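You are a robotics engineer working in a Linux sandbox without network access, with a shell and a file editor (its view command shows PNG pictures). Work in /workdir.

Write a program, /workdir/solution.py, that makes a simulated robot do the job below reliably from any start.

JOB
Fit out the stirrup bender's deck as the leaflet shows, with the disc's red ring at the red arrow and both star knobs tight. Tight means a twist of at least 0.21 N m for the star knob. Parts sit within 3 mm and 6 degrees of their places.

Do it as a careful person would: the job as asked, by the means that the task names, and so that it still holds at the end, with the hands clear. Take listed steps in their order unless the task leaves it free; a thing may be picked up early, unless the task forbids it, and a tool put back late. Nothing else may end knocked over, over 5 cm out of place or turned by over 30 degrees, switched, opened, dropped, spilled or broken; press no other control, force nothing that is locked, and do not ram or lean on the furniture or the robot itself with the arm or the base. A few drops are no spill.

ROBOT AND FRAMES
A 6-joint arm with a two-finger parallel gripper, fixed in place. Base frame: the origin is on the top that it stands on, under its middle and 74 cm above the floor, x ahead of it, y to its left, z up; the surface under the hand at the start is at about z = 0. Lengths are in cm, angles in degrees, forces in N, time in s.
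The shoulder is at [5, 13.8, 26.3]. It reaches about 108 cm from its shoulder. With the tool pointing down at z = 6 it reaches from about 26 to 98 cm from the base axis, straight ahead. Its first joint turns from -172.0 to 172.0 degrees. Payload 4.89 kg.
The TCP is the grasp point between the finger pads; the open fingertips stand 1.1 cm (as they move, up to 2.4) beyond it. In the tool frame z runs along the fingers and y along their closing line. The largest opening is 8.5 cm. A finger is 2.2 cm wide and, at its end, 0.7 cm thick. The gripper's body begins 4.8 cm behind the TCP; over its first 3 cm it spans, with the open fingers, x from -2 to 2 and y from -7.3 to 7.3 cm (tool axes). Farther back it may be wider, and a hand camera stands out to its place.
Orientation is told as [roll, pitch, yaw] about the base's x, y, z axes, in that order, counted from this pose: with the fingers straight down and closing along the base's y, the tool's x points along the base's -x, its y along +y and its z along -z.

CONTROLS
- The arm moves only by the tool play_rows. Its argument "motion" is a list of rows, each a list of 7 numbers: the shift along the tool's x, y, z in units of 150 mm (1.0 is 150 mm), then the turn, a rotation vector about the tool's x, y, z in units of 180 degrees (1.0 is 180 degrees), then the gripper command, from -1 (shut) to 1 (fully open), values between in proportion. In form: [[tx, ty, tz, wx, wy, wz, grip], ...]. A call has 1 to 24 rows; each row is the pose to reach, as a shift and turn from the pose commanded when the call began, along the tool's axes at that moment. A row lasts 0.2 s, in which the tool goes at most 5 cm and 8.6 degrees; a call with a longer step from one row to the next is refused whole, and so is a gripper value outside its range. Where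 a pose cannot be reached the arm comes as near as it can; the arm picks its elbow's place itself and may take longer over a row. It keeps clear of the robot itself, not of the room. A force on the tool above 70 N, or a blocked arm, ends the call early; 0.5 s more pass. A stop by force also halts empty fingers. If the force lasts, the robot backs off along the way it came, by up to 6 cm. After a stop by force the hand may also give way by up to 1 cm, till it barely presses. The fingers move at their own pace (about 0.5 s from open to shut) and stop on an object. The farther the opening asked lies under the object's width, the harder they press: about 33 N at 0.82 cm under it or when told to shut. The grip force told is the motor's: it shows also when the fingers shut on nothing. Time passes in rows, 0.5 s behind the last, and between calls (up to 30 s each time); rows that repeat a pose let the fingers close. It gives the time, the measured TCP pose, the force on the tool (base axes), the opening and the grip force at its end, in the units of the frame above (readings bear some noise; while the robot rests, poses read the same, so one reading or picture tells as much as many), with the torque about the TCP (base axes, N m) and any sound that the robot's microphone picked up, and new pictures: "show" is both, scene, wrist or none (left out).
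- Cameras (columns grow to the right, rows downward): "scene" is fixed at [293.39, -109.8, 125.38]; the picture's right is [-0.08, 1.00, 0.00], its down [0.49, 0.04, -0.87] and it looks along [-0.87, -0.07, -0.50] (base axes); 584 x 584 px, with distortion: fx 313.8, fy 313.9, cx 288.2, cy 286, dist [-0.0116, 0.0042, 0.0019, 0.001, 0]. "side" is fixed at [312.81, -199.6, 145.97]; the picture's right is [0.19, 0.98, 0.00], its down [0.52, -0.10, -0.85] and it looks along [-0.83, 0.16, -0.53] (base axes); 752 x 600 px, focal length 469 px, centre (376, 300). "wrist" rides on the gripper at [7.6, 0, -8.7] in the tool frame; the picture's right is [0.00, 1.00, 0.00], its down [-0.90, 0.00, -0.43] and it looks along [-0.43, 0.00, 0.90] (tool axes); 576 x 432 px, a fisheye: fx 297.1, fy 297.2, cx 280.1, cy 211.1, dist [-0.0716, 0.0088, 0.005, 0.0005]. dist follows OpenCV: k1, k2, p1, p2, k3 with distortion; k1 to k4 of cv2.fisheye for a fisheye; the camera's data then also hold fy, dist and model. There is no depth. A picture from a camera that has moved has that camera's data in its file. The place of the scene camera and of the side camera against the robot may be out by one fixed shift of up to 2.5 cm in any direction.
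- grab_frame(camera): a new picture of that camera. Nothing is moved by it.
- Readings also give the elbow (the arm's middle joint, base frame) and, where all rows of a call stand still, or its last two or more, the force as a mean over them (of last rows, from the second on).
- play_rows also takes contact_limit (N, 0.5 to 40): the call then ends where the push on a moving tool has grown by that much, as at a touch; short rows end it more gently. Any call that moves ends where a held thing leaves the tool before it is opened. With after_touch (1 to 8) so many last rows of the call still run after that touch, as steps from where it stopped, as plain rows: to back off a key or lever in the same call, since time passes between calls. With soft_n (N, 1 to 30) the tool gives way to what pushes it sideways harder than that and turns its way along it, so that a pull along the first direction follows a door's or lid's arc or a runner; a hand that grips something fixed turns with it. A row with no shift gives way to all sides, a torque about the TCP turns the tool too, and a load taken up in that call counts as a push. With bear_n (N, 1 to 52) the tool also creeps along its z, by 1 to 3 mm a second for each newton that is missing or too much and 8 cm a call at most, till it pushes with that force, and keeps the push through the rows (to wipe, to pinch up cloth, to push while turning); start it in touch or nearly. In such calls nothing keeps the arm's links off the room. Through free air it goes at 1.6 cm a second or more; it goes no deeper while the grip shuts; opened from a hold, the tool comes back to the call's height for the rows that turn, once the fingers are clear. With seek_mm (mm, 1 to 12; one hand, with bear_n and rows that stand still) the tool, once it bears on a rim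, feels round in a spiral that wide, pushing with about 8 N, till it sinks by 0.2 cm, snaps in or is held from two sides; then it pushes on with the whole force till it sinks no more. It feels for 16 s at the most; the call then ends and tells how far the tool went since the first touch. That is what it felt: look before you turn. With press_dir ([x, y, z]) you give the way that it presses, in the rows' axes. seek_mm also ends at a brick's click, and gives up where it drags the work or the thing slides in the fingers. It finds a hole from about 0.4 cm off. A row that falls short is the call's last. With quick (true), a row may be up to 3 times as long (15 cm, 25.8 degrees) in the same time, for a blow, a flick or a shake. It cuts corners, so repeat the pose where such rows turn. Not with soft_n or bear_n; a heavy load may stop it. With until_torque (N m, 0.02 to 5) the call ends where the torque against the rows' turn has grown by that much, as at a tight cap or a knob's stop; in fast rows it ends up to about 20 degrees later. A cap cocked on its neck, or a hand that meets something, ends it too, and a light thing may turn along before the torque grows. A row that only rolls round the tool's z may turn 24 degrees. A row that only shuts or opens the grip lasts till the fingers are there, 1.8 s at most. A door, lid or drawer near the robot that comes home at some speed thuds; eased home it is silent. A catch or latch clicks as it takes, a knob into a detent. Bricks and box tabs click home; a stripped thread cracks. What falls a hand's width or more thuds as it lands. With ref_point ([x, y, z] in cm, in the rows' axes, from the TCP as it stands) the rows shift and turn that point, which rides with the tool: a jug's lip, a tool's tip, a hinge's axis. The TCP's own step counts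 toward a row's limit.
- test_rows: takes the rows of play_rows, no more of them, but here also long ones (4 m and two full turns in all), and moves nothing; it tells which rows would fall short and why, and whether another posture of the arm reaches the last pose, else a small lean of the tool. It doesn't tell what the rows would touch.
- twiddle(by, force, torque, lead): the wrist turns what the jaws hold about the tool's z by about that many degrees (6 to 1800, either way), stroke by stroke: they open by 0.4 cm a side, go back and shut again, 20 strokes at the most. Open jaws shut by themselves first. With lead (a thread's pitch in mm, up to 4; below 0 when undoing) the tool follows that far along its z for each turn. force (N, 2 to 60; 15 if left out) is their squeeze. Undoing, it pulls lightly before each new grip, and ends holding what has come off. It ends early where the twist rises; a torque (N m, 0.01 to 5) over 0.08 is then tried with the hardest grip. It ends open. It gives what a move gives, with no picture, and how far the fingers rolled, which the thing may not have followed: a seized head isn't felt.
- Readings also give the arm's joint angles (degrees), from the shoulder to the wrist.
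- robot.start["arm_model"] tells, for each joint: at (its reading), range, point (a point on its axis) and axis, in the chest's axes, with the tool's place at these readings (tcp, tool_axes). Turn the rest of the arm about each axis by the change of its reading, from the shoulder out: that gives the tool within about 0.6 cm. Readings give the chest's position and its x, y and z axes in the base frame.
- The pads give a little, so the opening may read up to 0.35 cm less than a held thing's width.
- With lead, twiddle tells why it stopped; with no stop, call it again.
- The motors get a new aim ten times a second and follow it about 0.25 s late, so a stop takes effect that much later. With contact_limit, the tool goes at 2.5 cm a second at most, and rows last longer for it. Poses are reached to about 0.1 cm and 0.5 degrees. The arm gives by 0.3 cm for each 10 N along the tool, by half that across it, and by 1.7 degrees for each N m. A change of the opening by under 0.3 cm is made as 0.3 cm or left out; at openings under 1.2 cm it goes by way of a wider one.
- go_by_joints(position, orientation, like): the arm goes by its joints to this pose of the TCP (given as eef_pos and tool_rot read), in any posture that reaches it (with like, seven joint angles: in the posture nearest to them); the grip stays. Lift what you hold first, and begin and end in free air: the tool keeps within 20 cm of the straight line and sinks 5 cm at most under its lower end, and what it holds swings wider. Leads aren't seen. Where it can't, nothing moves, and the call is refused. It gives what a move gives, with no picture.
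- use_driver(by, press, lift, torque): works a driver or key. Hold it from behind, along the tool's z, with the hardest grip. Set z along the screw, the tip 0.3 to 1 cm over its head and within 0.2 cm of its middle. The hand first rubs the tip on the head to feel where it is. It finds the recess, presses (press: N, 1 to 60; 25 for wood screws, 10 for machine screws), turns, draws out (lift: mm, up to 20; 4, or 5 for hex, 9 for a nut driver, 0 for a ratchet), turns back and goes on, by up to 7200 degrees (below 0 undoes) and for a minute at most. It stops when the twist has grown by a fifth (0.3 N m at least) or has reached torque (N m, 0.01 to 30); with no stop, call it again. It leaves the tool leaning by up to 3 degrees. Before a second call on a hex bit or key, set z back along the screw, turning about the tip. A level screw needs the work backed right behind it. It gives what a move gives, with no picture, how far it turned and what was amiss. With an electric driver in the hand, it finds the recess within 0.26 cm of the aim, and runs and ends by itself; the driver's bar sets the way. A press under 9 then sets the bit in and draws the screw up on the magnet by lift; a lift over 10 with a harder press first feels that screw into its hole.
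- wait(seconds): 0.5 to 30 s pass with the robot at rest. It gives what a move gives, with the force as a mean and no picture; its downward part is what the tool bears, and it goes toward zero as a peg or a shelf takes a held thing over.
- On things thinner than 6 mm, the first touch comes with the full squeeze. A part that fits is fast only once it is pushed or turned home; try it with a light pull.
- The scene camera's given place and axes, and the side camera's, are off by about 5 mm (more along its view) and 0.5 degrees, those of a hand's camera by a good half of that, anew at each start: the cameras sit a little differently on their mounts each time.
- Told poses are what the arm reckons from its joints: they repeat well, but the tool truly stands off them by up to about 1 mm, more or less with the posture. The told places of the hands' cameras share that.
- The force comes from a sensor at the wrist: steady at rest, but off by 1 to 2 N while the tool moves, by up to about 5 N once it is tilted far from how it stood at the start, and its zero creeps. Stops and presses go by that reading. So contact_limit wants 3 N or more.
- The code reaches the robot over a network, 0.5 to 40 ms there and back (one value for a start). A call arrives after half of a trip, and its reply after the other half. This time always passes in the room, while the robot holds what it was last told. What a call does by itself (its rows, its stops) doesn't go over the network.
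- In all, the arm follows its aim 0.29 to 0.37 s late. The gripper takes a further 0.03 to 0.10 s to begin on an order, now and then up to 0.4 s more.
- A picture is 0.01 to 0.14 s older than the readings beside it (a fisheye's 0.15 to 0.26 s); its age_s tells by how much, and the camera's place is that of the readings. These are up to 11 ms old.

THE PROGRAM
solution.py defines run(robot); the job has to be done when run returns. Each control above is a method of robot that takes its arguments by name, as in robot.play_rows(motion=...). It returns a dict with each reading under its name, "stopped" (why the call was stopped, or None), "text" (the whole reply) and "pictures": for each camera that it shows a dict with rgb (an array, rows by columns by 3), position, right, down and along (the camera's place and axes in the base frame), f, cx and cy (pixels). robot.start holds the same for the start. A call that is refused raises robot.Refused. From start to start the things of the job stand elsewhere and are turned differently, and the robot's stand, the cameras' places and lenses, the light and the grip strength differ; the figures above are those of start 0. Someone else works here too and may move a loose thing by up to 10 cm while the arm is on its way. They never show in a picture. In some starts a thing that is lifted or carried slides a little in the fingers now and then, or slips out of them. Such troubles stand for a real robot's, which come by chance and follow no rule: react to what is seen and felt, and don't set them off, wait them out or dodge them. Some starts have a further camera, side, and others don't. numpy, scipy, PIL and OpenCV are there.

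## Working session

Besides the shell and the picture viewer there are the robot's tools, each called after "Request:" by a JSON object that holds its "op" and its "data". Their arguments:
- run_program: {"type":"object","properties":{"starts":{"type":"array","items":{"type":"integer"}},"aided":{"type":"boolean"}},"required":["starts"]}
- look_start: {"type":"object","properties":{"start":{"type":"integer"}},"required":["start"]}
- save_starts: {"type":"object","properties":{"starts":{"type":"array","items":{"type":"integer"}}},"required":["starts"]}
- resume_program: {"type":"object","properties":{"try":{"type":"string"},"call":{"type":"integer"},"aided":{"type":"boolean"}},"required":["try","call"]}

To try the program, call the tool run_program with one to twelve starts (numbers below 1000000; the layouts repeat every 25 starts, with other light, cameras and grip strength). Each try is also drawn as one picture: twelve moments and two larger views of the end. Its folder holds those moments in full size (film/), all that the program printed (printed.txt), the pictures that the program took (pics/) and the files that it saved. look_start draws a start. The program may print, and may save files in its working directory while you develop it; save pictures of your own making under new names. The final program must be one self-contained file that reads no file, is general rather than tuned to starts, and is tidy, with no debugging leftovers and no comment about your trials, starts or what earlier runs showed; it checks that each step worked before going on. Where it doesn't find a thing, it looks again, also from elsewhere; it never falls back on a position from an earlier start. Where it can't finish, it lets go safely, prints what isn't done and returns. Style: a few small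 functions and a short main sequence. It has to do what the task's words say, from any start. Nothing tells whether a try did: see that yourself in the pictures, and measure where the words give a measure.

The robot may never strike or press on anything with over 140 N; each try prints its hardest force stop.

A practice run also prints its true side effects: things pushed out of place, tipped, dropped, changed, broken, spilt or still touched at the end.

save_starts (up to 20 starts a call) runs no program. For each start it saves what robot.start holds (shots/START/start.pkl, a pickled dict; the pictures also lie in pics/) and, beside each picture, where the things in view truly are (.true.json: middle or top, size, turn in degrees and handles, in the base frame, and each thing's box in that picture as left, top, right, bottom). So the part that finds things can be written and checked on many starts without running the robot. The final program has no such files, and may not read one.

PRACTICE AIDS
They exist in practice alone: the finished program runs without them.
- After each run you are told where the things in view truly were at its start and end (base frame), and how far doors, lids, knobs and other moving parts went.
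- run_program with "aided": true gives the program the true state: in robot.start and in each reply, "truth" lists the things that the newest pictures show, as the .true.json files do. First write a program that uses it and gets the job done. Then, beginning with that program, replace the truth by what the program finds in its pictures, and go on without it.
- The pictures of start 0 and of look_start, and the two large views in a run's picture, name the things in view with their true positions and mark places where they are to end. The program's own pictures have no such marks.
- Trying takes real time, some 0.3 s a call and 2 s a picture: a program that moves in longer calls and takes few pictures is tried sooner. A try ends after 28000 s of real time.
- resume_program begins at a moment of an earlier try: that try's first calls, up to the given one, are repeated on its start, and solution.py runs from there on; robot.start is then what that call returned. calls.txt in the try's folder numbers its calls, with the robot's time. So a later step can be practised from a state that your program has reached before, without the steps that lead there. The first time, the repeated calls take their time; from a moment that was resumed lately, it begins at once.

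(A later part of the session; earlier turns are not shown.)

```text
truly, at the end (base frame, cm): bending disc middle [44.0, 27.4, 5.9], turned 0.0 degrees; centre sleeve middle [44.0, 27.4, 6.1], turned -93.0 degrees; angle stop peg middle [44.0, 33.9, 3.7], turned 15.0 degrees; small pin bar middle [36.4, 27.5, 3.8], turned -180.0 degrees; collar pin middle [44.0, 24.1, 5.9], turned -58.0 degrees; pin roller middle [44.1, 24.1, 6.1], turned 75.0 degrees; feed roller middle [30.3, 27.4, 3.6], turned -180.0 degrees; small pin bar middle [51.6, 27.5, 3.8], turned -180.0 degrees; collar pin middle [36.4, 24.2, 5.9], turned -133.0 degrees; pin roller middle [36.4, 24.2, 6.1], turned 120.0 degrees; feed roller middle [57.7, 27.4, 3.6], turned 180.0 degrees; star knob middle [36.4, 33.7, 5.7], turned -12.0 degrees; star knob middle [51.6, 33.7, 5.7], turned -11.0 degrees; washer rest middle [21.7, 28.3, 0.6], turned -29.0 degrees; pin holder middle [71.0, 30.5, 0.8], turned 0.0 degrees; bending deck leaflet middle [44.2, 62.3, 13.3], turned 0.0 degrees
[ 0.02  0.02 -0.05] 75.0 0
  [418] above: part [-0.03 -3.3   8.76] F [0.2, -0.3, -0.8] M [0.04, 0.02, 0.03] gap 2.2 g 22.2 
  [420] down: part [ 0.05 -3.35  4.81] F [-0.3, -0.2, 0.0] M [0.02, 0.01, 0.01] gap 2.2 g 21.7 stopped in row 17: the force on the tool changed by as much as was asked; the commanded pose now lies on the row's line, as far along as the tool got
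  [421] down: true-assumed [ 0.04 -0.01 -0.01] 75.0 0
  [424] seated: true-assumed [ 0.09 -0.06 -0.  ] 75.0 0
pin roller [66.6 21.4  0. ]
  top [66.57 21.38 -0.  ] 0.87
  plan 1.5 [  7.4   41.51  99.54 141.05  90.    -4.6 ] 0 [ 18.3   12.59 141.41 153.99  90.02   3.27]
  [433] low: true-assumed [0.03 0.02 0.  ] 117.0 0
  [436] around: true-assumed [0.03 0.02 0.  ] 117.0 0
  [437] shut [ 0.05  0.01 -0.06]: part [22.56 -6.08 -0.  ] F [-0.2, -0.2, -0.1] M [0.0, 0.0, 0.02] gap 2.12 g 21.4 
  [440] lifted: true-assumed [ 0.02 -0.02  0.  ] 117.0 0
  [444] above: true-assumed [ 0.05 -0.03 -0.02] 120.0 0
  [444] above: part [-7.65 -3.34  8.93] F [0.1, -0.4, -0.7] M [0.06, 0.03, 0.0] gap 2.12 g 22.1 
  [446] down: part [-7.6  -3.27  4.85] F [0.1, -0.4, 0.2] M [0.07, -0.01, -0.01] gap 2.12 g 21.7 stopped in row 17: the force on the tool changed by as much as was asked; the commanded pose now lies on the row's line, as far along as the tool got
  [447] down: true-assumed [-0.01  0.01 -0.05] 120.0 0
  [450] seated: true-assumed [-0.01  0.04 -0.1 ] 120.0 0
                                                                                                                                                                                                                                                                                                                                                                                                                                                                                                                                                                                                                                                                                                                                                                                                                                                                                                                                                                                                                                         time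 857 [('collar pin', 'stopped in row 7: the held thing left th')]

start 7: the program ran to its end; ended at 980 s after 426 calls; force stops 0; side effects: none; picture: runs/010_start7/film.png
truly, at the start (base frame, cm): thrust washer middle [29.7, 20.9, 1.4], turned 12.0 degrees; bending disc middle [27.4, 10.0, 2.5], turned 83.0 degrees; centre sleeve middle [49.4, 34.0, 1.3], turned 115.0 degrees; angle stop peg middle [60.9, -6.5, 2.2], turned -62.0 degrees; small pin bar middle [17.8, 38.0, 0.8], turned -124.0 degrees; collar pin middle [39.2, 33.4, 2.4], turned 167.0 degrees; pin roller middle [70.1, 11.6, 1.3], turned -107.0 degrees; feed roller middle [76.3, 28.4, 1.8], turned 95.0 degrees; small pin bar middle [3.2, 37.5, 0.8], turned 153.0 degrees; collar pin middle [90.5, 32.6, 2.4], turned 9.0 degrees; pin roller middle [81.0, 11.4, 1.3], turned -31.0 degrees; feed roller middle [75.8, 33.3, 1.8], turned 95.0 degrees; star knob middle [69.0, 3.4, 1.1], turned -24.0 degrees; star knob middle [85.1, 1.1, 1.1], turned 75.0 degrees; washer rest middle [29.7, 20.9, 0.6], turned 12.0 degrees; pin holder middle [76.0, 20.5, 0.8], turned 0.0 degrees
truly, at the end (base frame, cm): 
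  97.79 140.12  90.     0.17] 0 [  0.92  18.97 131.32 150.27  90.03 -74.1 ]
  [386] low: no truth
  [389] around: no truth
  [390] shut [-0.03 -0.02 -0.06]: part [21.13 -6.05 -0.  ] F [0.3, -1.1, 0.6] M [0.13, 0.05, 0.01] gap 2.12 g 25.1 
  [393] lifted: no truth
  [397] above: no truth
  [397] above: part [ 0.01 -3.33  8.83] F [0.6, -0.8, 0.1] M [0.1, 0.08, -0.01] gap 2.12 g 24.8 
  [399] down: part [ 0.02 -3.31  4.72] F [0.4, 0.1, 1.7] M [0.15, 0.06, -0.01] gap 2.12 g 24.7 stopped in row 17: the force on the tool changed by as much as was asked; the commanded pose now lies on the row's line, as far along as the tool got
  [400] down: no truth
  [403] seated: no truth
pin roller [81.  11.4  0. ]
  top [80.99 11.29 -0.  ] 0.68
  plan 1.5 [ -1.61  52.87  75.47 128.34  90.    -0.61] 0 [  1.11  11.86 142.51 154.36  90.03   1.09]
  [412] low: no truth
  [415] around: no truth
TROUBLE 416 missed t: 969.8; eef_pos: [81.02, 11.36, 3.46]; tool_rot: [-0.1, 0.0, -0.8]; force: [0.2, -0.8, 0.3]; mean force: [0.11, -0.66, 0.55]; ft_torque: [0.1, 0.01, 0.0]; finger_gap: 0.0; gripper_force: 18.9; joint angles: [-1.5, 52.9, 0.0, 75.3, 128.2, 90.1, -0.7]; elbow: [39.9, -0.18, 51.91]; joints allow a turn about the tool's z of: [170.0, -170.0]; chest position: [0.0, -0.0, 26.31]; chest axes: [[1.0, 0.0, 0.0], [0.0, 1.0, 0.0], [0.0, 0.0, 1.0]]
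[]
                                                                                                                                                                                                                                                                                                                                                                                                                                                                                                                                                                                                                                                                                                                                                                                                                                                                                                                                                                                                                                         time 770 [('thrust washer', 'stopped in row 7: the held thing left th'), ('thrust washer', 'none'), ('pin roller', 'missed'), ('pin roller', 'none')]

start 8: the program ran to its end; ended at 915 s after 425 calls; force stops 0; side effects: none; picture: runs/010_start8/film.png
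truly, at the start (base frame, cm): bending disc middle [11.4, 20.4, 2.5], turned -57.0 degrees; centre sleeve middle [18.7, 39.7, 1.3], turned 65.0 degrees; angle stop peg middle [30.8, 41.9, 2.2], turned 77.0 degrees; small pin bar middle [-1.0, 23.6, 0.8], turned -5.0 degrees; collar pin middle [49.5, 33.4, 2.4], turned -157.0 degrees; pin roller middle [47.4, 14.8, 1.3], turned 90.0 degrees; feed roller middle [50.7, 41.1, 1.8], turned 78.0 degrees; small pin bar middle [-11.9, 28.1, 0.8], turned -2.0 degrees; collar pin middle [36.1, 14.1, 2.4], turned 144.0 degrees; pin roller middle [47.8, 8.6, 1.3], turned 94.0 degrees; feed roller middle [51.8, 46.0, 1.8], turned 78.0 degrees; star knob middle [71.6, 48.7, 1.1], turned 75.0 degrees; star knob middle [76.0, 8.1, 1.1], turned -79.0 degrees; pin holder middle [61.0, 30.5, 0.8], turned 0.0 degrees; roller rest middle [51.2, 43.5, 1.0], turned -12.0 degrees
truly, at the end (base frame, cm): bending disc middle [34.0, 27.5, 5.9], turned 0.0 degrees; centre sleeve middle [34.0, 27.5, 6.1], turned 44.0 degrees; angle stop peg middle [34.0, 33.9, 3.7], turned 123.0 degrees; small pin bar middle [26.4, 27.5, 3.8], turned 0.0 degrees; collar pin middle [34.0, 24.2, 5.9], turned 30.0 degrees; pin roller middle [47.0, 20.7, 1.1], turned -24.0 degrees; feed roller middle [20.3, 27.5, 3.6], turned -180.0 degrees; small pin bar middle [41.6, 27.5, 3.8], turned 0.0 degrees; collar pin middle [33.3, 15.9, 0.7], turned 18.0 degrees; pin roller middle [34.0, 24.2, 6.1], turned 180.0 degrees; feed roller middle [47.7, 27.5, 3.6], turned -180.0 degrees; star knob middle [26.4, 33.7, 5.7], turned 111.0 degrees; star knob middle [41.6, 33.7, 5.7], turned -70.0 degrees; roller rest middle [51.2, 43.5, 1.0], turned -12.0 degrees; pin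 holder middle [61.0, 30.5, 0.8], turned 0.0 degrees; washer rest middle [8.9, 35.9, 0.6], turned -4.0 degrees
0.0, 1.0]]; stopped in row 7: the held thing left the tool; the commanded pose is now the measured one
[{'name': 'pin roller', 'centre': [47.0, 20.7, 1.1], 'size': [2.2, 2.2, 2.6], 'yaw': -24.0, 'tilt': 90, 'foot_top_z': [-0.4, 2.6]}, {'name': 'pin roller', 'centre': [47.8, 8.6, 1.3], 'size': [2.2, 2.2, 2.6], 'yaw': 94.0, 'tilt': 0, 'foot_top_z': [0.0, 2.6]}]
pin roller [47.8  8.6  0. ]
  top [47.81  8.57 -0.  ] 0.84
  plan 1.8 [ -6.72  25.07 136.33 161.4   90.     4.28] 0 [ 19.59  10.89 144.32 155.2   90.01 -55.44]
  [408] low: true-assumed [-0.01  0.03  0.  ] 94.0 0
  [411] around: true-assumed [-0.01  0.03  0.  ] 94.0 0
  [412] shut [-0.02  0.02  0.01]: part [ 13.83 -18.87  -0.  ] F [0.3, -0.5, -0.2] M [0.06, 0.02, 0.01] gap 2.11 g 37.9 
  [415] lifted: true-assumed [-0.05 -0.03  0.01] 94.0 1
  [419] above: true-assumed [-0.03 -0.03  0.03] 180.0 0
  [419] above: part [ 0.03 -3.25  8.75] F [-0.2, -0.5, -0.4] M [0.05, -0.04, 0.02] gap 2.11 g 37.3 
  [421] down: part [ 0.05 -3.22  4.76] F [0.1, -0.4, -0.3] M [0.03, 0.01, 0.02] gap 2.11 g 37.7 stopped in row 16: the force on the tool changed by as much as was asked; the commanded pose now lies on the row's line, as far along as the tool got
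  [422] down: true-assumed [-0.03 -0.06  0.04] 180.0 0
  [425] seated: true-assumed [ 0.02  0.02 -0.  ] 180.0 0
                                                                                                                                                                                                                                                                                                                                                                                                                                                                                                                                                                                                                                                                                                                                                                                                                                                                                                                                                                                                                                         time 735 [('collar pin', 'stopped in row 7: the held thing left th'), ('collar pin', 'none'), ('pin roller', 'stopped in row 7: the held thing left th'), ('pin roller', 'none')]

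start 9: the program ran to its end; ended at 986 s after 451 calls; force stops 0; side effects: none; picture: runs/010_start9/film.png
truly, at the start (base frame, cm): thrust washer middle [26.4, 25.9, 1.4], turned 30.0 degrees; bending disc middle [30.4, -1.4, 2.5], turned 19.0 degrees; centre sleeve middle [14.2, 30.7, 1.3], turned -9.0 degrees; angle stop peg middle [60.0, 9.3, 2.2], turned 32.0 degrees; small pin bar middle [18.5, 47.1, 0.8], turned -163.0 degrees; collar pin middle [64.8, 24.2, 2.4], turned -149.0 degrees; pin roller middle [63.2, 37.0, 1.3], turned 147.0 degrees; feed roller middle [74.9, 29.1, 1.8], turned 94.0 degrees; small pin bar middle [8.3, 19.3, 0.8], turned -17.0 degrees; collar pin middle [73.2, 7.1, 2.4], turned -65.0 degrees; pin roller middle [47.8, 0.5, 1.3], turned 99.0 degrees; feed roller middle [74.5, 34.1, 1.8], turned 94.0 degrees; star knob middle [91.8, 17.3, 1.1], turned 163.0 degrees; star knob middle [89.9, 9.2, 1.1], turned -14.0 degrees; bending deck leaflet middle [49.3, 51.6, 13.3], turned 3.0 degrees; pin holder middle [76.0, 20.5, 0.8], turned 0.0 degrees
truly, at the end (base frame, cm): bending disc middle [49.0, 17.5, 5.9], turned 0.0 degrees; centre sleeve middle [49.0, 17.5, 6.1], turned -60.0 degrees; angle stop peg middle [49.0, 23.9, 3.7], turned 135.0 degrees; small pin bar middle [41.4, 17.5, 3.8], turned 180.0 degrees; collar pin middle [49.0, 14.2, 5.9], turned -135.0 degrees; pin roller middle [49.1, 14.2, 6.1], turned -165.0 degrees; feed roller middle [35.3, 17.6, 3.6], turned -180.0 degrees; small pin bar middle [56.6, 17.4, 3.8], turned 0.0 degrees; collar pin middle [41.4, 14.2, 5.9], turned -59.0 degrees; pin roller middle [41.4, 14.2, 6.1], turned 120.0 degrees; feed roller middle [62.7,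 17.5, 3.6], turned -180.0 degrees; star knob middle [41.4, 23.7, 5.7], turned 164.0 degrees; washer rest middle [26.5, 25.9, 0.6], turned 30.0 degrees; bending deck leaflet middle [49.3, 51.6, 13.3], turned 3.0 degrees; pin holder middle [76.0, 20.5, 0.8], turned 0.0 degrees; roller rest middle [74.7, 31.7, 1.0], turned 4.0 degrees
-0.02  0.06] -165.0 0
  [419] above: part [ 0.03 -3.28  8.75] F [-0.5, -0.2, -0.6] M [0.03, -0.06, 0.0] gap 2.21 g 27.5 
  [421] down: part [ 0.06 -3.3   4.75] F [0.0, 0.0, 0.0] M [0.0, -0.03, -0.01] gap 2.21 g 27.9 stopped in row 16: the force on the tool changed by as much as was asked; the commanded pose now lies on the row's line, as far along as the tool got
  [422] down: true-assumed [0.01 0.   0.05] -165.0 0
  [425] seated: true-assumed [0.07 0.   0.  ] -165.0 0
pin roller [47.8  0.5  0. ]
  top [47.79  0.41 -0.  ] 0.87
  plan 1.6 [-18.14  24.5  137.74 162.24  90.     2.86] 0 [  1.28  11.92 142.46 154.38  90.     1.26]
  [434] low: true-assumed [0.01 0.09 0.  ] 99.0 0
  [437] around: true-assumed [0.01 0.09 0.  ] 99.0 0
  [438] shut [-0.    0.05  0.04]: part [ -1.23 -17.04   0.  ] F [-0.6, 0.0, -0.2] M [0.02, -0.05, 0.0] gap 2.21 g 27.4 
  [441] lifted: true-assumed [-0.04  0.03  0.02] 99.0 0
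  [445] above: true-assumed [-0.09 -0.01 -0.01] 120.0 0
  [445] above: part [-7.65 -3.28  8.82] F [-0.5, 0.1, -0.7] M [-0.01, -0.06, 0.01] gap 2.21 g 27.9 
  [447] down: part [-7.61 -3.32  4.78] F [-0.6, 0.2, 0.2] M [-0.05, -0.05, 0.0] gap 2.21 g 27.8 stopped in row 17: the force on the tool changed by as much as was asked; the commanded pose now lies on the row's line, as far along as the tool got
  [448] down: true-assumed [-0.03  0.03  0.02] 120.0 0
  [451] seated: true-assumed [-0.03  0.01 -0.1 ] 120.0 0
                                                                                                                                                                                                                                                                                                                                                                                                                                                                                                                                                                                                                                                                                                                                                                                                                                                                                                                                                                                                                                         time 780 [('bending disc', 'stopped in row 5: the held thing left th')]

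start 10: the program ran to its end; ended at 844 s after 462 calls; force stops 0; side effects: none; picture: runs/010_start10/film.png
truly, at the start (base frame, cm): thrust washer middle [28.6, 34.3, 1.4], turned 17.0 degrees; bending disc middle [47.9, 9.1, 2.5], turned -7.0 degrees; centre sleeve middle [26.4, 27.0, 1.3], turned -179.0 degrees; angle stop peg middle [99.3, 14.3, 2.2], turned 149.0 degrees; small pin bar middle [14.8, 39.9, 0.8], turned 79.0 degrees; collar pin middle [61.8, 13.8, 2.4], turned 89.0 degrees; pin roller middle [37.5, 28.5, 1.3], turned -104.0 degrees; feed roller middle [79.0, 39.7, 1.8], turned 65.0 degrees; small pin bar middle [39.2, 40.0, 0.8], turned 178.0 degrees; collar pin middle [70.8, 9.3, 2.4], turned 4.0 degrees; pin roller middle [66.6, 43.4, 1.3], turned 90.0 degrees; feed roller middle [81.1, 44.3, 1.8], turned 65.0 degrees; star knob middle [93.3, 24.2, 1.1], turned 5.0 degrees; pin holder middle [81.0, 30.5, 0.8], turned 0.0 degrees
truly, at the end (base frame, cm): bending disc middle [54.0, 27.4, 5.9], turned 0.0 degrees; centre sleeve middle [54.1, 27.4, 6.1], turned 164.0 degrees; angle stop peg middle [54.0, 33.9, 3.7], turned -120.0 degrees; small pin bar middle [46.4, 27.5, 3.8], turned -180.0 degrees; collar pin middle [54.0, 24.1, 5.9], turned -180.0 degrees; pin roller middle [54.0, 24.1, 6.1], turned -30.0 degrees; feed roller middle [79.1, 39.6, 1.8], turned 66.0 degrees; small pin bar middle [61.7, 27.5, 3.8], turned -180.0 degrees; collar pin middle [46.4, 24.2, 5.9], turned 29.0 degrees; pin roller middle [46.5, 24.2, 6.1], turned 75.0 degrees; feed roller middle [40.3, 27.5, 3.6], turned -180.0 degrees; star knob middle [46.4, 33.7, 5.7], turned -19.0 degrees; washer rest middle [28.7, 34.3,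 0.6], turned 17.0 degrees; bending deck leaflet middle [53.1, 61.0, 13.3], turned 3.0 degrees; pin holder middle [81.0, 30.5, 0.8], turned 0.0 degrees; roller rest middle [80.0, 41.9, 1.0], turned -25.0 degrees
  4.78] F [0.5, 0.4, 0.8] M [-0.03, 0.04, 0.01] gap 2.12 g 33.8 stopped in row 16: the force on the tool changed by as much as was asked; the commanded pose now lies on the row's line, as far along as the tool got
  [433] down: true-assumed [-0.06 -0.02  0.02] -30.0 0
  [436] seated: true-assumed [-0.07 -0.04 -0.  ] -30.0 0
pin roller [66.6 43.4  0. ]
  top [66.6  43.32 -0.  ] 0.86
  plan 1.5 [ 25.2   51.4   78.57 129.97  90.    -4.8 ] 0 [ 14.31  20.53 128.34 148.88  90.02  -0.66]
  [445] low: true-assumed [0.   0.08 0.  ] 90.0 0
  [448] around: true-assumed [0.   0.08 0.  ] 90.0 0
  [449] shut [0.   0.01 0.  ]: part [12.51 15.9   0.  ] F [0.3, 0.1, 0.5] M [-0.01, 0.02, 0.0] gap 2.2 g 33.8 
  [452] lifted: true-assumed [0.03 0.04 0.03] 90.0 0
  [456] above: true-assumed [0.04 0.02 0.05] 75.0 0
  [456] above: part [-7.58 -3.27  8.86] F [0.0, 0.9, -0.3] M [-0.13, -0.01, -0.01] gap 2.2 g 33.8 
  [458] down: part [-7.6  -3.27  4.76] F [-0.1, 1.7, 1.0] M [-0.11, 0.01, 0.01] gap 2.2 g 33.7 stopped in row 17: the force on the tool changed by as much as was asked; the commanded pose now lies on the row's line, as far along as the tool got
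  [459] down: true-assumed [0.03 0.02 0.04] 75.0 0
  [462] seated: true-assumed [ 0.03  0.06 -0.1 ] 75.0 0
                                                                                                                                                                                                                                                                                                                                                                                                                                                                                                                                                                                                                                                                                                                                                                                                                                                                                                                                                                                                                                         time 686 [('thrust washer', 'stopped in row 2: the held thing left th'), ('pin bar', 'stopped in row 2: the held thing left th'), ('star knob', 'no grasp'), ('feed roller', 'stopped in row 7: the held thing left th'), ('feed roller', 'none')]

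start 11: the program ran to its end; ended at 1039 s after 457 calls; force stops 0; side effects: none; picture: runs/010_start11/film.png
truly, at the start (base frame, cm): thrust washer middle [24.1, 30.0, 1.4], turned -20.0 degrees; bending disc middle [27.4, -2.7, 2.5], turned 104.0 degrees; angle stop peg middle [66.6, 3.5, 2.2], turned -138.0 degrees; small pin bar middle [10.7, 40.8, 0.8], turned 149.0 degrees; collar pin middle [25.0, 9.8, 2.4], turned 14.0 degrees; pin roller middle [78.1, -6.9, 1.3], turned 107.0 degrees; feed roller middle [68.9, 23.7, 1.8], turned 107.0 degrees; small pin bar middle [3.1, 26.0, 0.8], turned 69.0 degrees; collar pin middle [78.8, -1.7, 2.4], turned 47.0 degrees; pin roller middle [82.9, 2.6, 1.3], turned -156.0 degrees; feed roller middle [67.4, 28.5, 1.8], turned 107.0 degrees; star knob middle [82.0, 19.8, 1.1], turned 152.0 degrees; star knob middle [83.9, -3.4, 1.1], turned 164.0 degrees; pin holder middle [71.0, 15.5, 0.8], turned 0.0 degrees; roller rest middle [68.2, 26.0, 1.0], turned 17.0 degrees
truly, at the end (base frame, cm): bending disc middle [44.0, 12.5, 5.9], turned 1.0 degrees; centre sleeve middle [44.0, 12.5, 6.1], turned 104.0 degrees; angle stop peg middle [44.0, 18.9, 3.7], turned -45.0 degrees; small pin bar middle [36.4, 12.5, 3.8], turned 0.0 degrees; collar pin middle [44.1, 9.2, 5.9], turned 102.0 degrees; pin roller middle [44.1, 9.1, 6.1], turned 37.0 degrees; feed roller middle [30.3, 12.4, 3.6], turned 0.0 degrees; small pin bar middle [51.6, 12.5, 3.8], turned -180.0 degrees; collar pin middle [36.4, 9.1, 5.9], turned 46.0 degrees; pin roller middle [36.4, 9.1, 6.1], turned -150.0 degrees; feed roller middle [57.7, 12.5, 3.6], turned 0.0 degrees; star knob middle [36.4, 18.7, 5.7], turned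 104.0 degrees; star knob middle [51.6, 18.7, 5.7], turned 162.0 degrees; washer rest middle [24.1, 30.0, 0.6], turned -20.0 degrees; pin holder middle [71.0, 15.5, 0.8], turned 0.0 degrees; bending deck leaflet middle [52.2, 44.5, 13.3], turned 3.0 degrees
rce: [0.6, 0.0, -0.1]; mean force: [0.6, -0.07, -0.13]; ft_torque: [0.02, 0.1, 0.02]; finger_gap: 0.0; gripper_force: 23.8; joint angles: [-8.2, 54.3, 0.0, 72.5, 126.4, 89.9, -2.3]; elbow: [40.21, -4.21, 51.11]; joints allow a turn about the tool's z of: [170.0, -170.0]; chest position: [-0.0, -0.0, 26.32]; chest axes: [[1.0, 0.0, 0.0], [0.0, 1.0, 0.0], [0.0, 0.0, 1.0]]
[{'name': 'pin roller', 'centre': [81.9, -7.0, 1.3], 'size': [2.2, 2.2, 2.6], 'yaw': -156.0, 'tilt': 0, 'foot_top_z': [0.0, 2.6]}]
pin roller [81.9 -7.   0. ]
  top [81.87 -7.07 -0.  ] 0.77
  plan 1.5 [-15.45  53.27  74.63 127.9   90.     5.55] 0 [ -8.19   4.79 152.28 157.07  90.02   6.88]
  [440] low: true-assumed [0.03 0.07 0.  ] -156.0 0
  [443] around: true-assumed [0.03 0.07 0.  ] -156.0 0
  [444] shut [-0.04  0.06  0.  ]: part [ 37.87 -19.41  -0.01] F [0.4, -0.3, 0.5] M [0.05, 0.06, 0.03] gap 2.11 g 32.9 
  [447] lifted: true-assumed [ 0.07 -0.02 -0.08] -156.0 0
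  [451] above: true-assumed [-0.01  0.08 -0.13] -150.0 0
  [451] above: part [-7.64 -3.42  8.84] F [1.5, -0.3, -0.5] M [0.05, 0.22, 0.02] gap 2.11 g 32.6 
  [453] down: part [-7.62 -3.36  4.9 ] F [0.7, -0.3, -0.1] M [0.06, 0.12, 0.03] gap 2.11 g 32.3 stopped in row 17: the force on the tool changed by as much as was asked; the commanded pose now lies on the row's line, as far along as the tool got
  [454] down: true-assumed [-0.02  0.02 -0.1 ] -150.0 0
  [457] seated: true-assumed [-0.04 -0.05 -0.1 ] -150.0 0
                                                                                                                                                                                                                                                                                                                                                                                                                                                                                                                                                                                                                                                                                                                                                                                                                                                                                                                                                                                                                                         time 862 [('pin roller', 'missed')]

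start 12: the program ran to its end; ended at 752 s after 386 calls; force stops 0; side effects: none; picture: runs/010_start12/film.png
truly, at the start (base frame, cm): thrust washer middle [36.3, -30.2, 1.4], turned -109.0 degrees; bending disc middle [15.0, -29.7, 2.5], turned -16.0 degrees; centre sleeve middle [40.1, -42.4, 1.3], turned 155.0 degrees; angle stop peg middle [42.8, -58.8, 2.2], turned -144.0 degrees; small pin bar middle [42.5, -18.6, 0.8], turned -114.0 degrees; collar pin middle [18.3, -70.1, 2.4], turned -12.0 degrees; pin roller middle [48.0, -60.4, 1.3], turned 38.0 degrees; feed roller middle [40.3, -82.3, 1.8], turned -13.0 degrees; small pin bar middle [27.3, -6.7, 0.8], turned -48.0 degrees; collar pin middle [23.7, -76.0, 2.4], turned -130.0 degrees; pin roller middle [27.6, -68.1, 1.3], turned -156.0 degrees; feed roller middle [45.1, -83.4, 1.8], turned -13.0 degrees; star knob middle [13.2, -86.5, 1.1], turned 136.0 degrees; star knob middle [26.0, -96.3, 1.1], turned -3.0 degrees; pin holder middle [30.5, -81.0, 0.8], turned -90.0 degrees
truly, at the end (base frame, cm): bending disc middle [27.6, -54.0, 5.9], turned -90.0 degrees; angle stop peg middle [34.0, -54.0, 3.7], turned -75.0 degrees; small pin bar middle [27.5, -46.4, 3.8], turned -90.0 degrees; pin roller middle [48.0, -60.4, 1.3], turned 38.0 degrees; feed roller middle [27.5, -40.3, 3.6], turned 90.0 degrees; small pin bar middle [27.5, -61.6, 3.8], turned -90.0 degrees; pin roller middle [27.6, -68.1, 1.3], turned -156.0 degrees; feed roller middle [27.5, -67.7, 3.6], turned 90.0 degrees; star knob middle [26.0, -96.3, 1.1], turned -3.0 degrees; pin holder middle [30.5, -81.0, 0.8], turned -90.0 degrees; roller rest middle [42.6, -82.8, 1.0], turned -103.0 degrees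; bending deck leaflet middle [61.7, -58.1, 13.3], turned -92.0 degrees
 force: [-0.5, 0.05, -0.12]; ft_torque: [-0.05, -0.05, 0.02]; finger_gap: 8.5; gripper_force: 0.0; joint angles: [-84.0, 50.0, 0.0, 67.2, 117.3, 90.3, 8.2]; elbow: [10.09, -32.29, 53.61]; joints allow a turn about the tool's z of: [160.0, -180.0]; chest position: [0.03, 0.01, 26.3]; chest axes: [[1.0, 0.0, 0.0], [0.0, 1.0, 0.0], [0.0, 0.0, 1.0]]
[{'name': 'pin roller', 'centre': [48.0, -60.4, 1.3], 'size': [2.2, 2.2, 2.6], 'yaw': 38.0, 'tilt': 0, 'foot_top_z': [0.0, 2.6]}, {'name': 'pin roller', 'centre': [27.6, -68.1, 1.3], 'size': [2.2, 2.2, 2.6], 'yaw': -156.0, 'tilt': 0, 'foot_top_z': [0.0, 2.6]}]
pin roller [ 27.65 -68.08  -0.  ]
  top [ 27.66 -68.1   -0.  ] 0.79
TROUBLE 376 no grasp t: 739.9; eef_pos: [27.35, -75.6, 11.56]; tool_rot: [0.2, 0.0, -92.5]; force: [0.1, -0.1, 0.3]; mean force: [-0.17, 0.01, -0.08]; ft_torque: [0.01, 0.02, 0.02]; finger_gap: 8.5; gripper_force: 0.1; joint angles: [-84.1, 49.9, 0.0, 67.3, 117.2, 89.8, 8.4]; elbow: [10.01, -32.29, 53.71]; joints allow a turn about the tool's z of: [160.0, -180.0]; chest position: [0.03, 0.01, 26.3]; chest axes: [[1.0, 0.0, 0.0], [0.0, 1.0, 0.0], [0.0, 0.0, 1.0]]
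[{'name': 'pin roller', 'centre': [48.0, -60.4, 1.3], 'size': [2.2, 2.2, 2.6], 'yaw': 38.0, 'tilt': 0, 'foot_top_z': [0.0, 2.6]}, {'name': 'pin roller', 'centre': [27.6, -68.1, 1.3], 'size': [2.2, 2.2, 2.6], 'yaw': -156.0, 'tilt': 0, 'foot_top_z': [0.0, 2.6]}]
                                                                                                                                                                                                                                                                                                                                                                                                                                                                                                                                                                                                                                                                                                                                                                                                                                                                                                                                                                                                                                         time 605 [('star knob', 'no grasp'), ('pin roller', 'no grasp'), ('pin roller', 'no grasp')]
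```

```bash
cd /workdir && ls dev tools runs && wc -l dev/*.py && cat dev/a_geo.py dev/b_parts.py
```

```text
dev:
a_geo.py
b_parts.py
base0.py
build.sh
c_body.py
d_see.py
f_arm.py
h_cell.py
k_grasp.py
kin.py
m_job.py
x_dev.py
y_aided.py
y_survey.py

runs:
003_start1
004_start0
005_start0
006_start17
007_start0
008_start17
008_start3
009_start0
010_start1
010_start10
010_start11
010_start12
010_start2
010_start3
010_start4
010_start5
010_start6
010_start7
010_start8
010_start9

tools:
ba0.py
lib.py
mont.py
selffit.py
vw.py
  114 dev/a_geo.py
   63 dev/b_parts.py
   34 dev/base0.py
   78 dev/c_body.py
  190 dev/d_see.py
   76 dev/f_arm.py
  106 dev/h_cell.py
   65 dev/k_grasp.py
   44 dev/kin.py
   96 dev/m_job.py
   30 dev/x_dev.py
   32 dev/y_aided.py
   13 dev/y_survey.py
  941 total
"""Fits out the stirrup bender's deck, part by part, by the wrist camera and by touch.

Lengths are in cm and angles in degrees. A pose is a 4 x 4 matrix in the base frame. The deck's own
frame has its origin on the bench under the spindle, with the red arrow on its -y side.
"""
from dataclasses import dataclass, field
from itertools import product

import cv2
import numpy as np
from numpy.linalg import inv, norm
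from scipy.spatial.transform import Rotation


# ---------------------------------------------------------------- geometry

def shift(x=0.0, y=0.0, z=0.0):
    pose = np.eye(4)
    pose[:3, 3] = x, y, z
    return pose


def turn(x=0.0, y=0.0, z=0.0):
    pose = np.eye(4)
    pose[:3, :3] = cv2.Rodrigues(np.radians([x, y, z], dtype=float))[0]
    return pose


def nudge(step):
    return shift(*step[:3]) @ turn(*step[3:])


def rotvec(pose):
    return Rotation.from_matrix(pose[:3, :3]).as_rotvec(degrees=True)


def apply(pose, points):
    return np.asarray(points, float) @ pose[:3, :3].T + pose[:3, 3]


def moved(pose, step):
    """The pose shifted along, and turned in place about, the base axes."""
    return shift(*pose[:3, 3]) @ nudge(step) @ shift(*-pose[:3, 3]) @ pose


def heading(pose):
    return np.degrees(np.arctan2(pose[1, 0], pose[0, 0]))


def lean(pose):
    """The angle between a pose's z axis and the vertical line."""
    return np.degrees(np.arccos(min(1.0, abs(pose[2, 2]))))


def line(start, end, step=2.0):
    """Poses on the straight way from start to end."""
    change = inv(start) @ end
    way = np.r_[change[:3, 3], rotvec(change)]
    count = int(max(norm(way[:3]) / step, norm(way[3:]) / 7)) + 1
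    return [start @ nudge(way * k / count) for k in range(1, count + 1)]


DOWN = turn(y=180)


@dataclass
class Solid:
    """An upright box or, if round, a cylinder; half holds half its sizes."""
    pose: np.ndarray
    half: np.ndarray
    round: bool = False
    lobes: float = 0.0

    def at(self, pose):
        return Solid(pose @ self.pose, self.half, self.round, self.lobes)

    def distance(self, points):
        local = np.abs((points - self.pose[:3, 3]) @ self.pose[:3, :3])
        if self.round:
            local[..., 0], local[..., 1] = np.hypot(local[..., 0], local[..., 1]), 0
        over = local - self.half
        return norm(np.maximum(over, 0), axis=-1) + np.minimum(over.max(-1), 0)

    def rim(self):
        """Points round the solid's waist, anticlockwise."""
        x, y, _ = self.half
        return circle(x, lobes=self.lobes) if self.round else polygon([(x, y), (-x, y), (-x, -y), (x, -y)])


def box(width, length, bottom, top, x=0.0, y=0.0):
    return Solid(shift(x, y, (bottom + top) / 2), np.array([width, length, top - bottom]) / 2)


def rod(diameter, bottom, top, x=0.0, y=0.0, lobes=0.0):
    return Solid(shift(x, y, (bottom + top) / 2), np.array([diameter, diameter, top - bottom]) / 2, True, lobes)


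def circle(radius, z=0.0, x=0.0, y=0.0, lobes=0.0):
    angle = np.linspace(0, 2 * np.pi, 12 * int(2 + radius + 4 * lobes), endpoint=False)
    radius = radius - lobes * (1 - np.cos(6 * angle)) / 2
    return np.c_[x + radius * np.cos(angle), y + radius * np.sin(angle), z + 0 * angle]


def polygon(corners, z=0.0):
    corners = np.c_[corners, np.full(len(corners), z)]
    sides = zip(corners, np.roll(corners, -1, 0))
    return np.vstack([np.linspace(a, b, 7 + int(1.5 * norm(b - a)), endpoint=False) for a, b in sides])


def clearance(points, solids):
    """Each point's distance from the nearest solid."""
    return np.min([solid.distance(points) for solid in solids], axis=0)


# ---------------------------------------------------------------- the things of the job

@dataclass(eq=False)
class Kind:
    """A thing's shape, with z up as it is fitted, and how it is held."""
    name: str
    solids: list
    marks: list = field(default_factory=list)  # outlines of holes and paint, seen from above
    colour: str = ""
    width: float = 0.0  # between the fingers
    grip: float = 0.0  # height of the gripped point
    depth: float = 0.0  # how far the fingertips reach past that point
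    repeat: int = 0  # it looks the same after this turn about z; 0 if after any


@dataclass(eq=False)
class Thing:
    kind: Kind
    pose: np.ndarray

    @property
    def solids(self):
        return [solid.at(self.pose) for solid in self.kind.solids]

    @property
    def middle(self):
        return apply(self.pose, self.kind.solids[0].pose[:3, 3])


SIDES = (-1, 1)
WASHER = Kind("thrust washer", [rod(4.6, 0, 0.4)], [circle(1.07, 0.4)], "brass", 4.6, 0.2, 0.15)
DISC = Kind("bending disc", [rod(9, 0, 1.1), rod(1.6, 1.1, 4.9)],
            [circle(0.52, 1.1, x, y) for x, y in ((3.3, 0), (0, 3.3), (-3.3, 0), (0, -3.3))]
            + [circle(1.1, 1.1, 0, -3.3)], "steel", 1.6, 3.6, 1.5, 360)
BAR = Kind("pin bar", [box(2.2, 14.8, 0, 1.6)],
           [circle(r, 1.6, 0, s * y) for s in SIDES for r, y in ((0.52, 1.1), (0.52, 3.3), (0.43, 6.2))],
           "black", 2.2, 0.8, 0.55, 180)
KNOB = Kind("star knob", [rod(3.16, 0.9, 2.2, lobes=0.32), rod(1.7, 0, 0.9)], [circle(0.41, 2.2)],
            "black", 3.2, 1.55, 0.9, 60)
FEED_ROLLER = Kind("feed roller", [rod(2, -4.2, 4.2), rod(0.75, -5.3, 5.3)], [], "steel", 2.0, 0, 0.75)
PEG = Kind("stop peg", [rod(1.4, 1.5, 4.25), rod(0.75, 0.05, 1.5)], [], "red", 1.4, 3.0, 1.1)
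SLEEVE = Kind("centre sleeve", [rod(3, 0, 2.6)], [circle(0.86, 2.6)], "brass", 3.0, 1.3, 0.9)
PIN = Kind("collar pin", [rod(0.95, 0.05, 4.65), rod(1.5, 1.0, 1.3)], [], "steel", 0.95, 3.2, 1.2)
PIN_ROLLER = Kind("pin roller", [rod(2.2, 0, 2.6)], [circle(0.54, 2.6)], "blue", 2.2, 1.3, 0.9)

WASHER_REST = Kind("washer rest", [box(2.4, 7.6, 0, 1.2)], colour="wood", repeat=180)
ROLLER_REST = Kind("roller rest", [box(10.4, 9, 0, 0.5), box(1, 9, 0, 2, -4.7), box(1, 9, 0, 2, 4.7)],
                   colour="wood", repeat=180)
HOLDER = Kind("pin holder", [box(14.4, 3.6, 0, 1.6)], [circle(0.52, 1.6, x) for x in (-5, 0, 5)], "wood", repeat=180)

DECK_TOP = 3.0
DECK = Kind("deck", [box(20, 17, 0, DECK_TOP)],
            [circle(0.41, DECK_TOP, x, y) for x, y in ((-3.1, 5.6), (0, 6.4), (3.1, 5.6))]
            + [polygon([(0, -5.1), (-0.77, -6.6), (0.77, -6.6)], DECK_TOP + 0.02)])
SPINDLE = Kind("spindle", [box(1.36, 1.36, 3.4, 4.2), rod(1.95, 3, 3.35)])
FITTINGS = Kind("studs, brackets and feet", [
    solid for x, y in product(SIDES, SIDES) for solid in (
        rod(0.75, 3, 5.2 + 0.2 * y, 7.6 * x, 6.2 * y), box(5.4, 0.7, 0, 3.1, 12.7 * x, 4.65 * y),
        box(3.5, 0.7, 3.1, 4.5, 13.7 * x, 4.65 * y), box(2.6, 2.2, 0, 0.9, 4.3 * x, 9.6 * y))])
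LEAFLET = Kind("leaflet", [box(42, 0.2, 0, 29.7).at(turn(x=-27)), box(42, 13, 0, 12, 0, 13), box(42, 7, 12, 22, 0, 15)])
STAND = [box(27, 34.5, 7.5, 10, 1, -4.75), rod(20, 0, 7.5), rod(15, 10, 33, 6), rod(6, 10, 110, -9, -16)]
```

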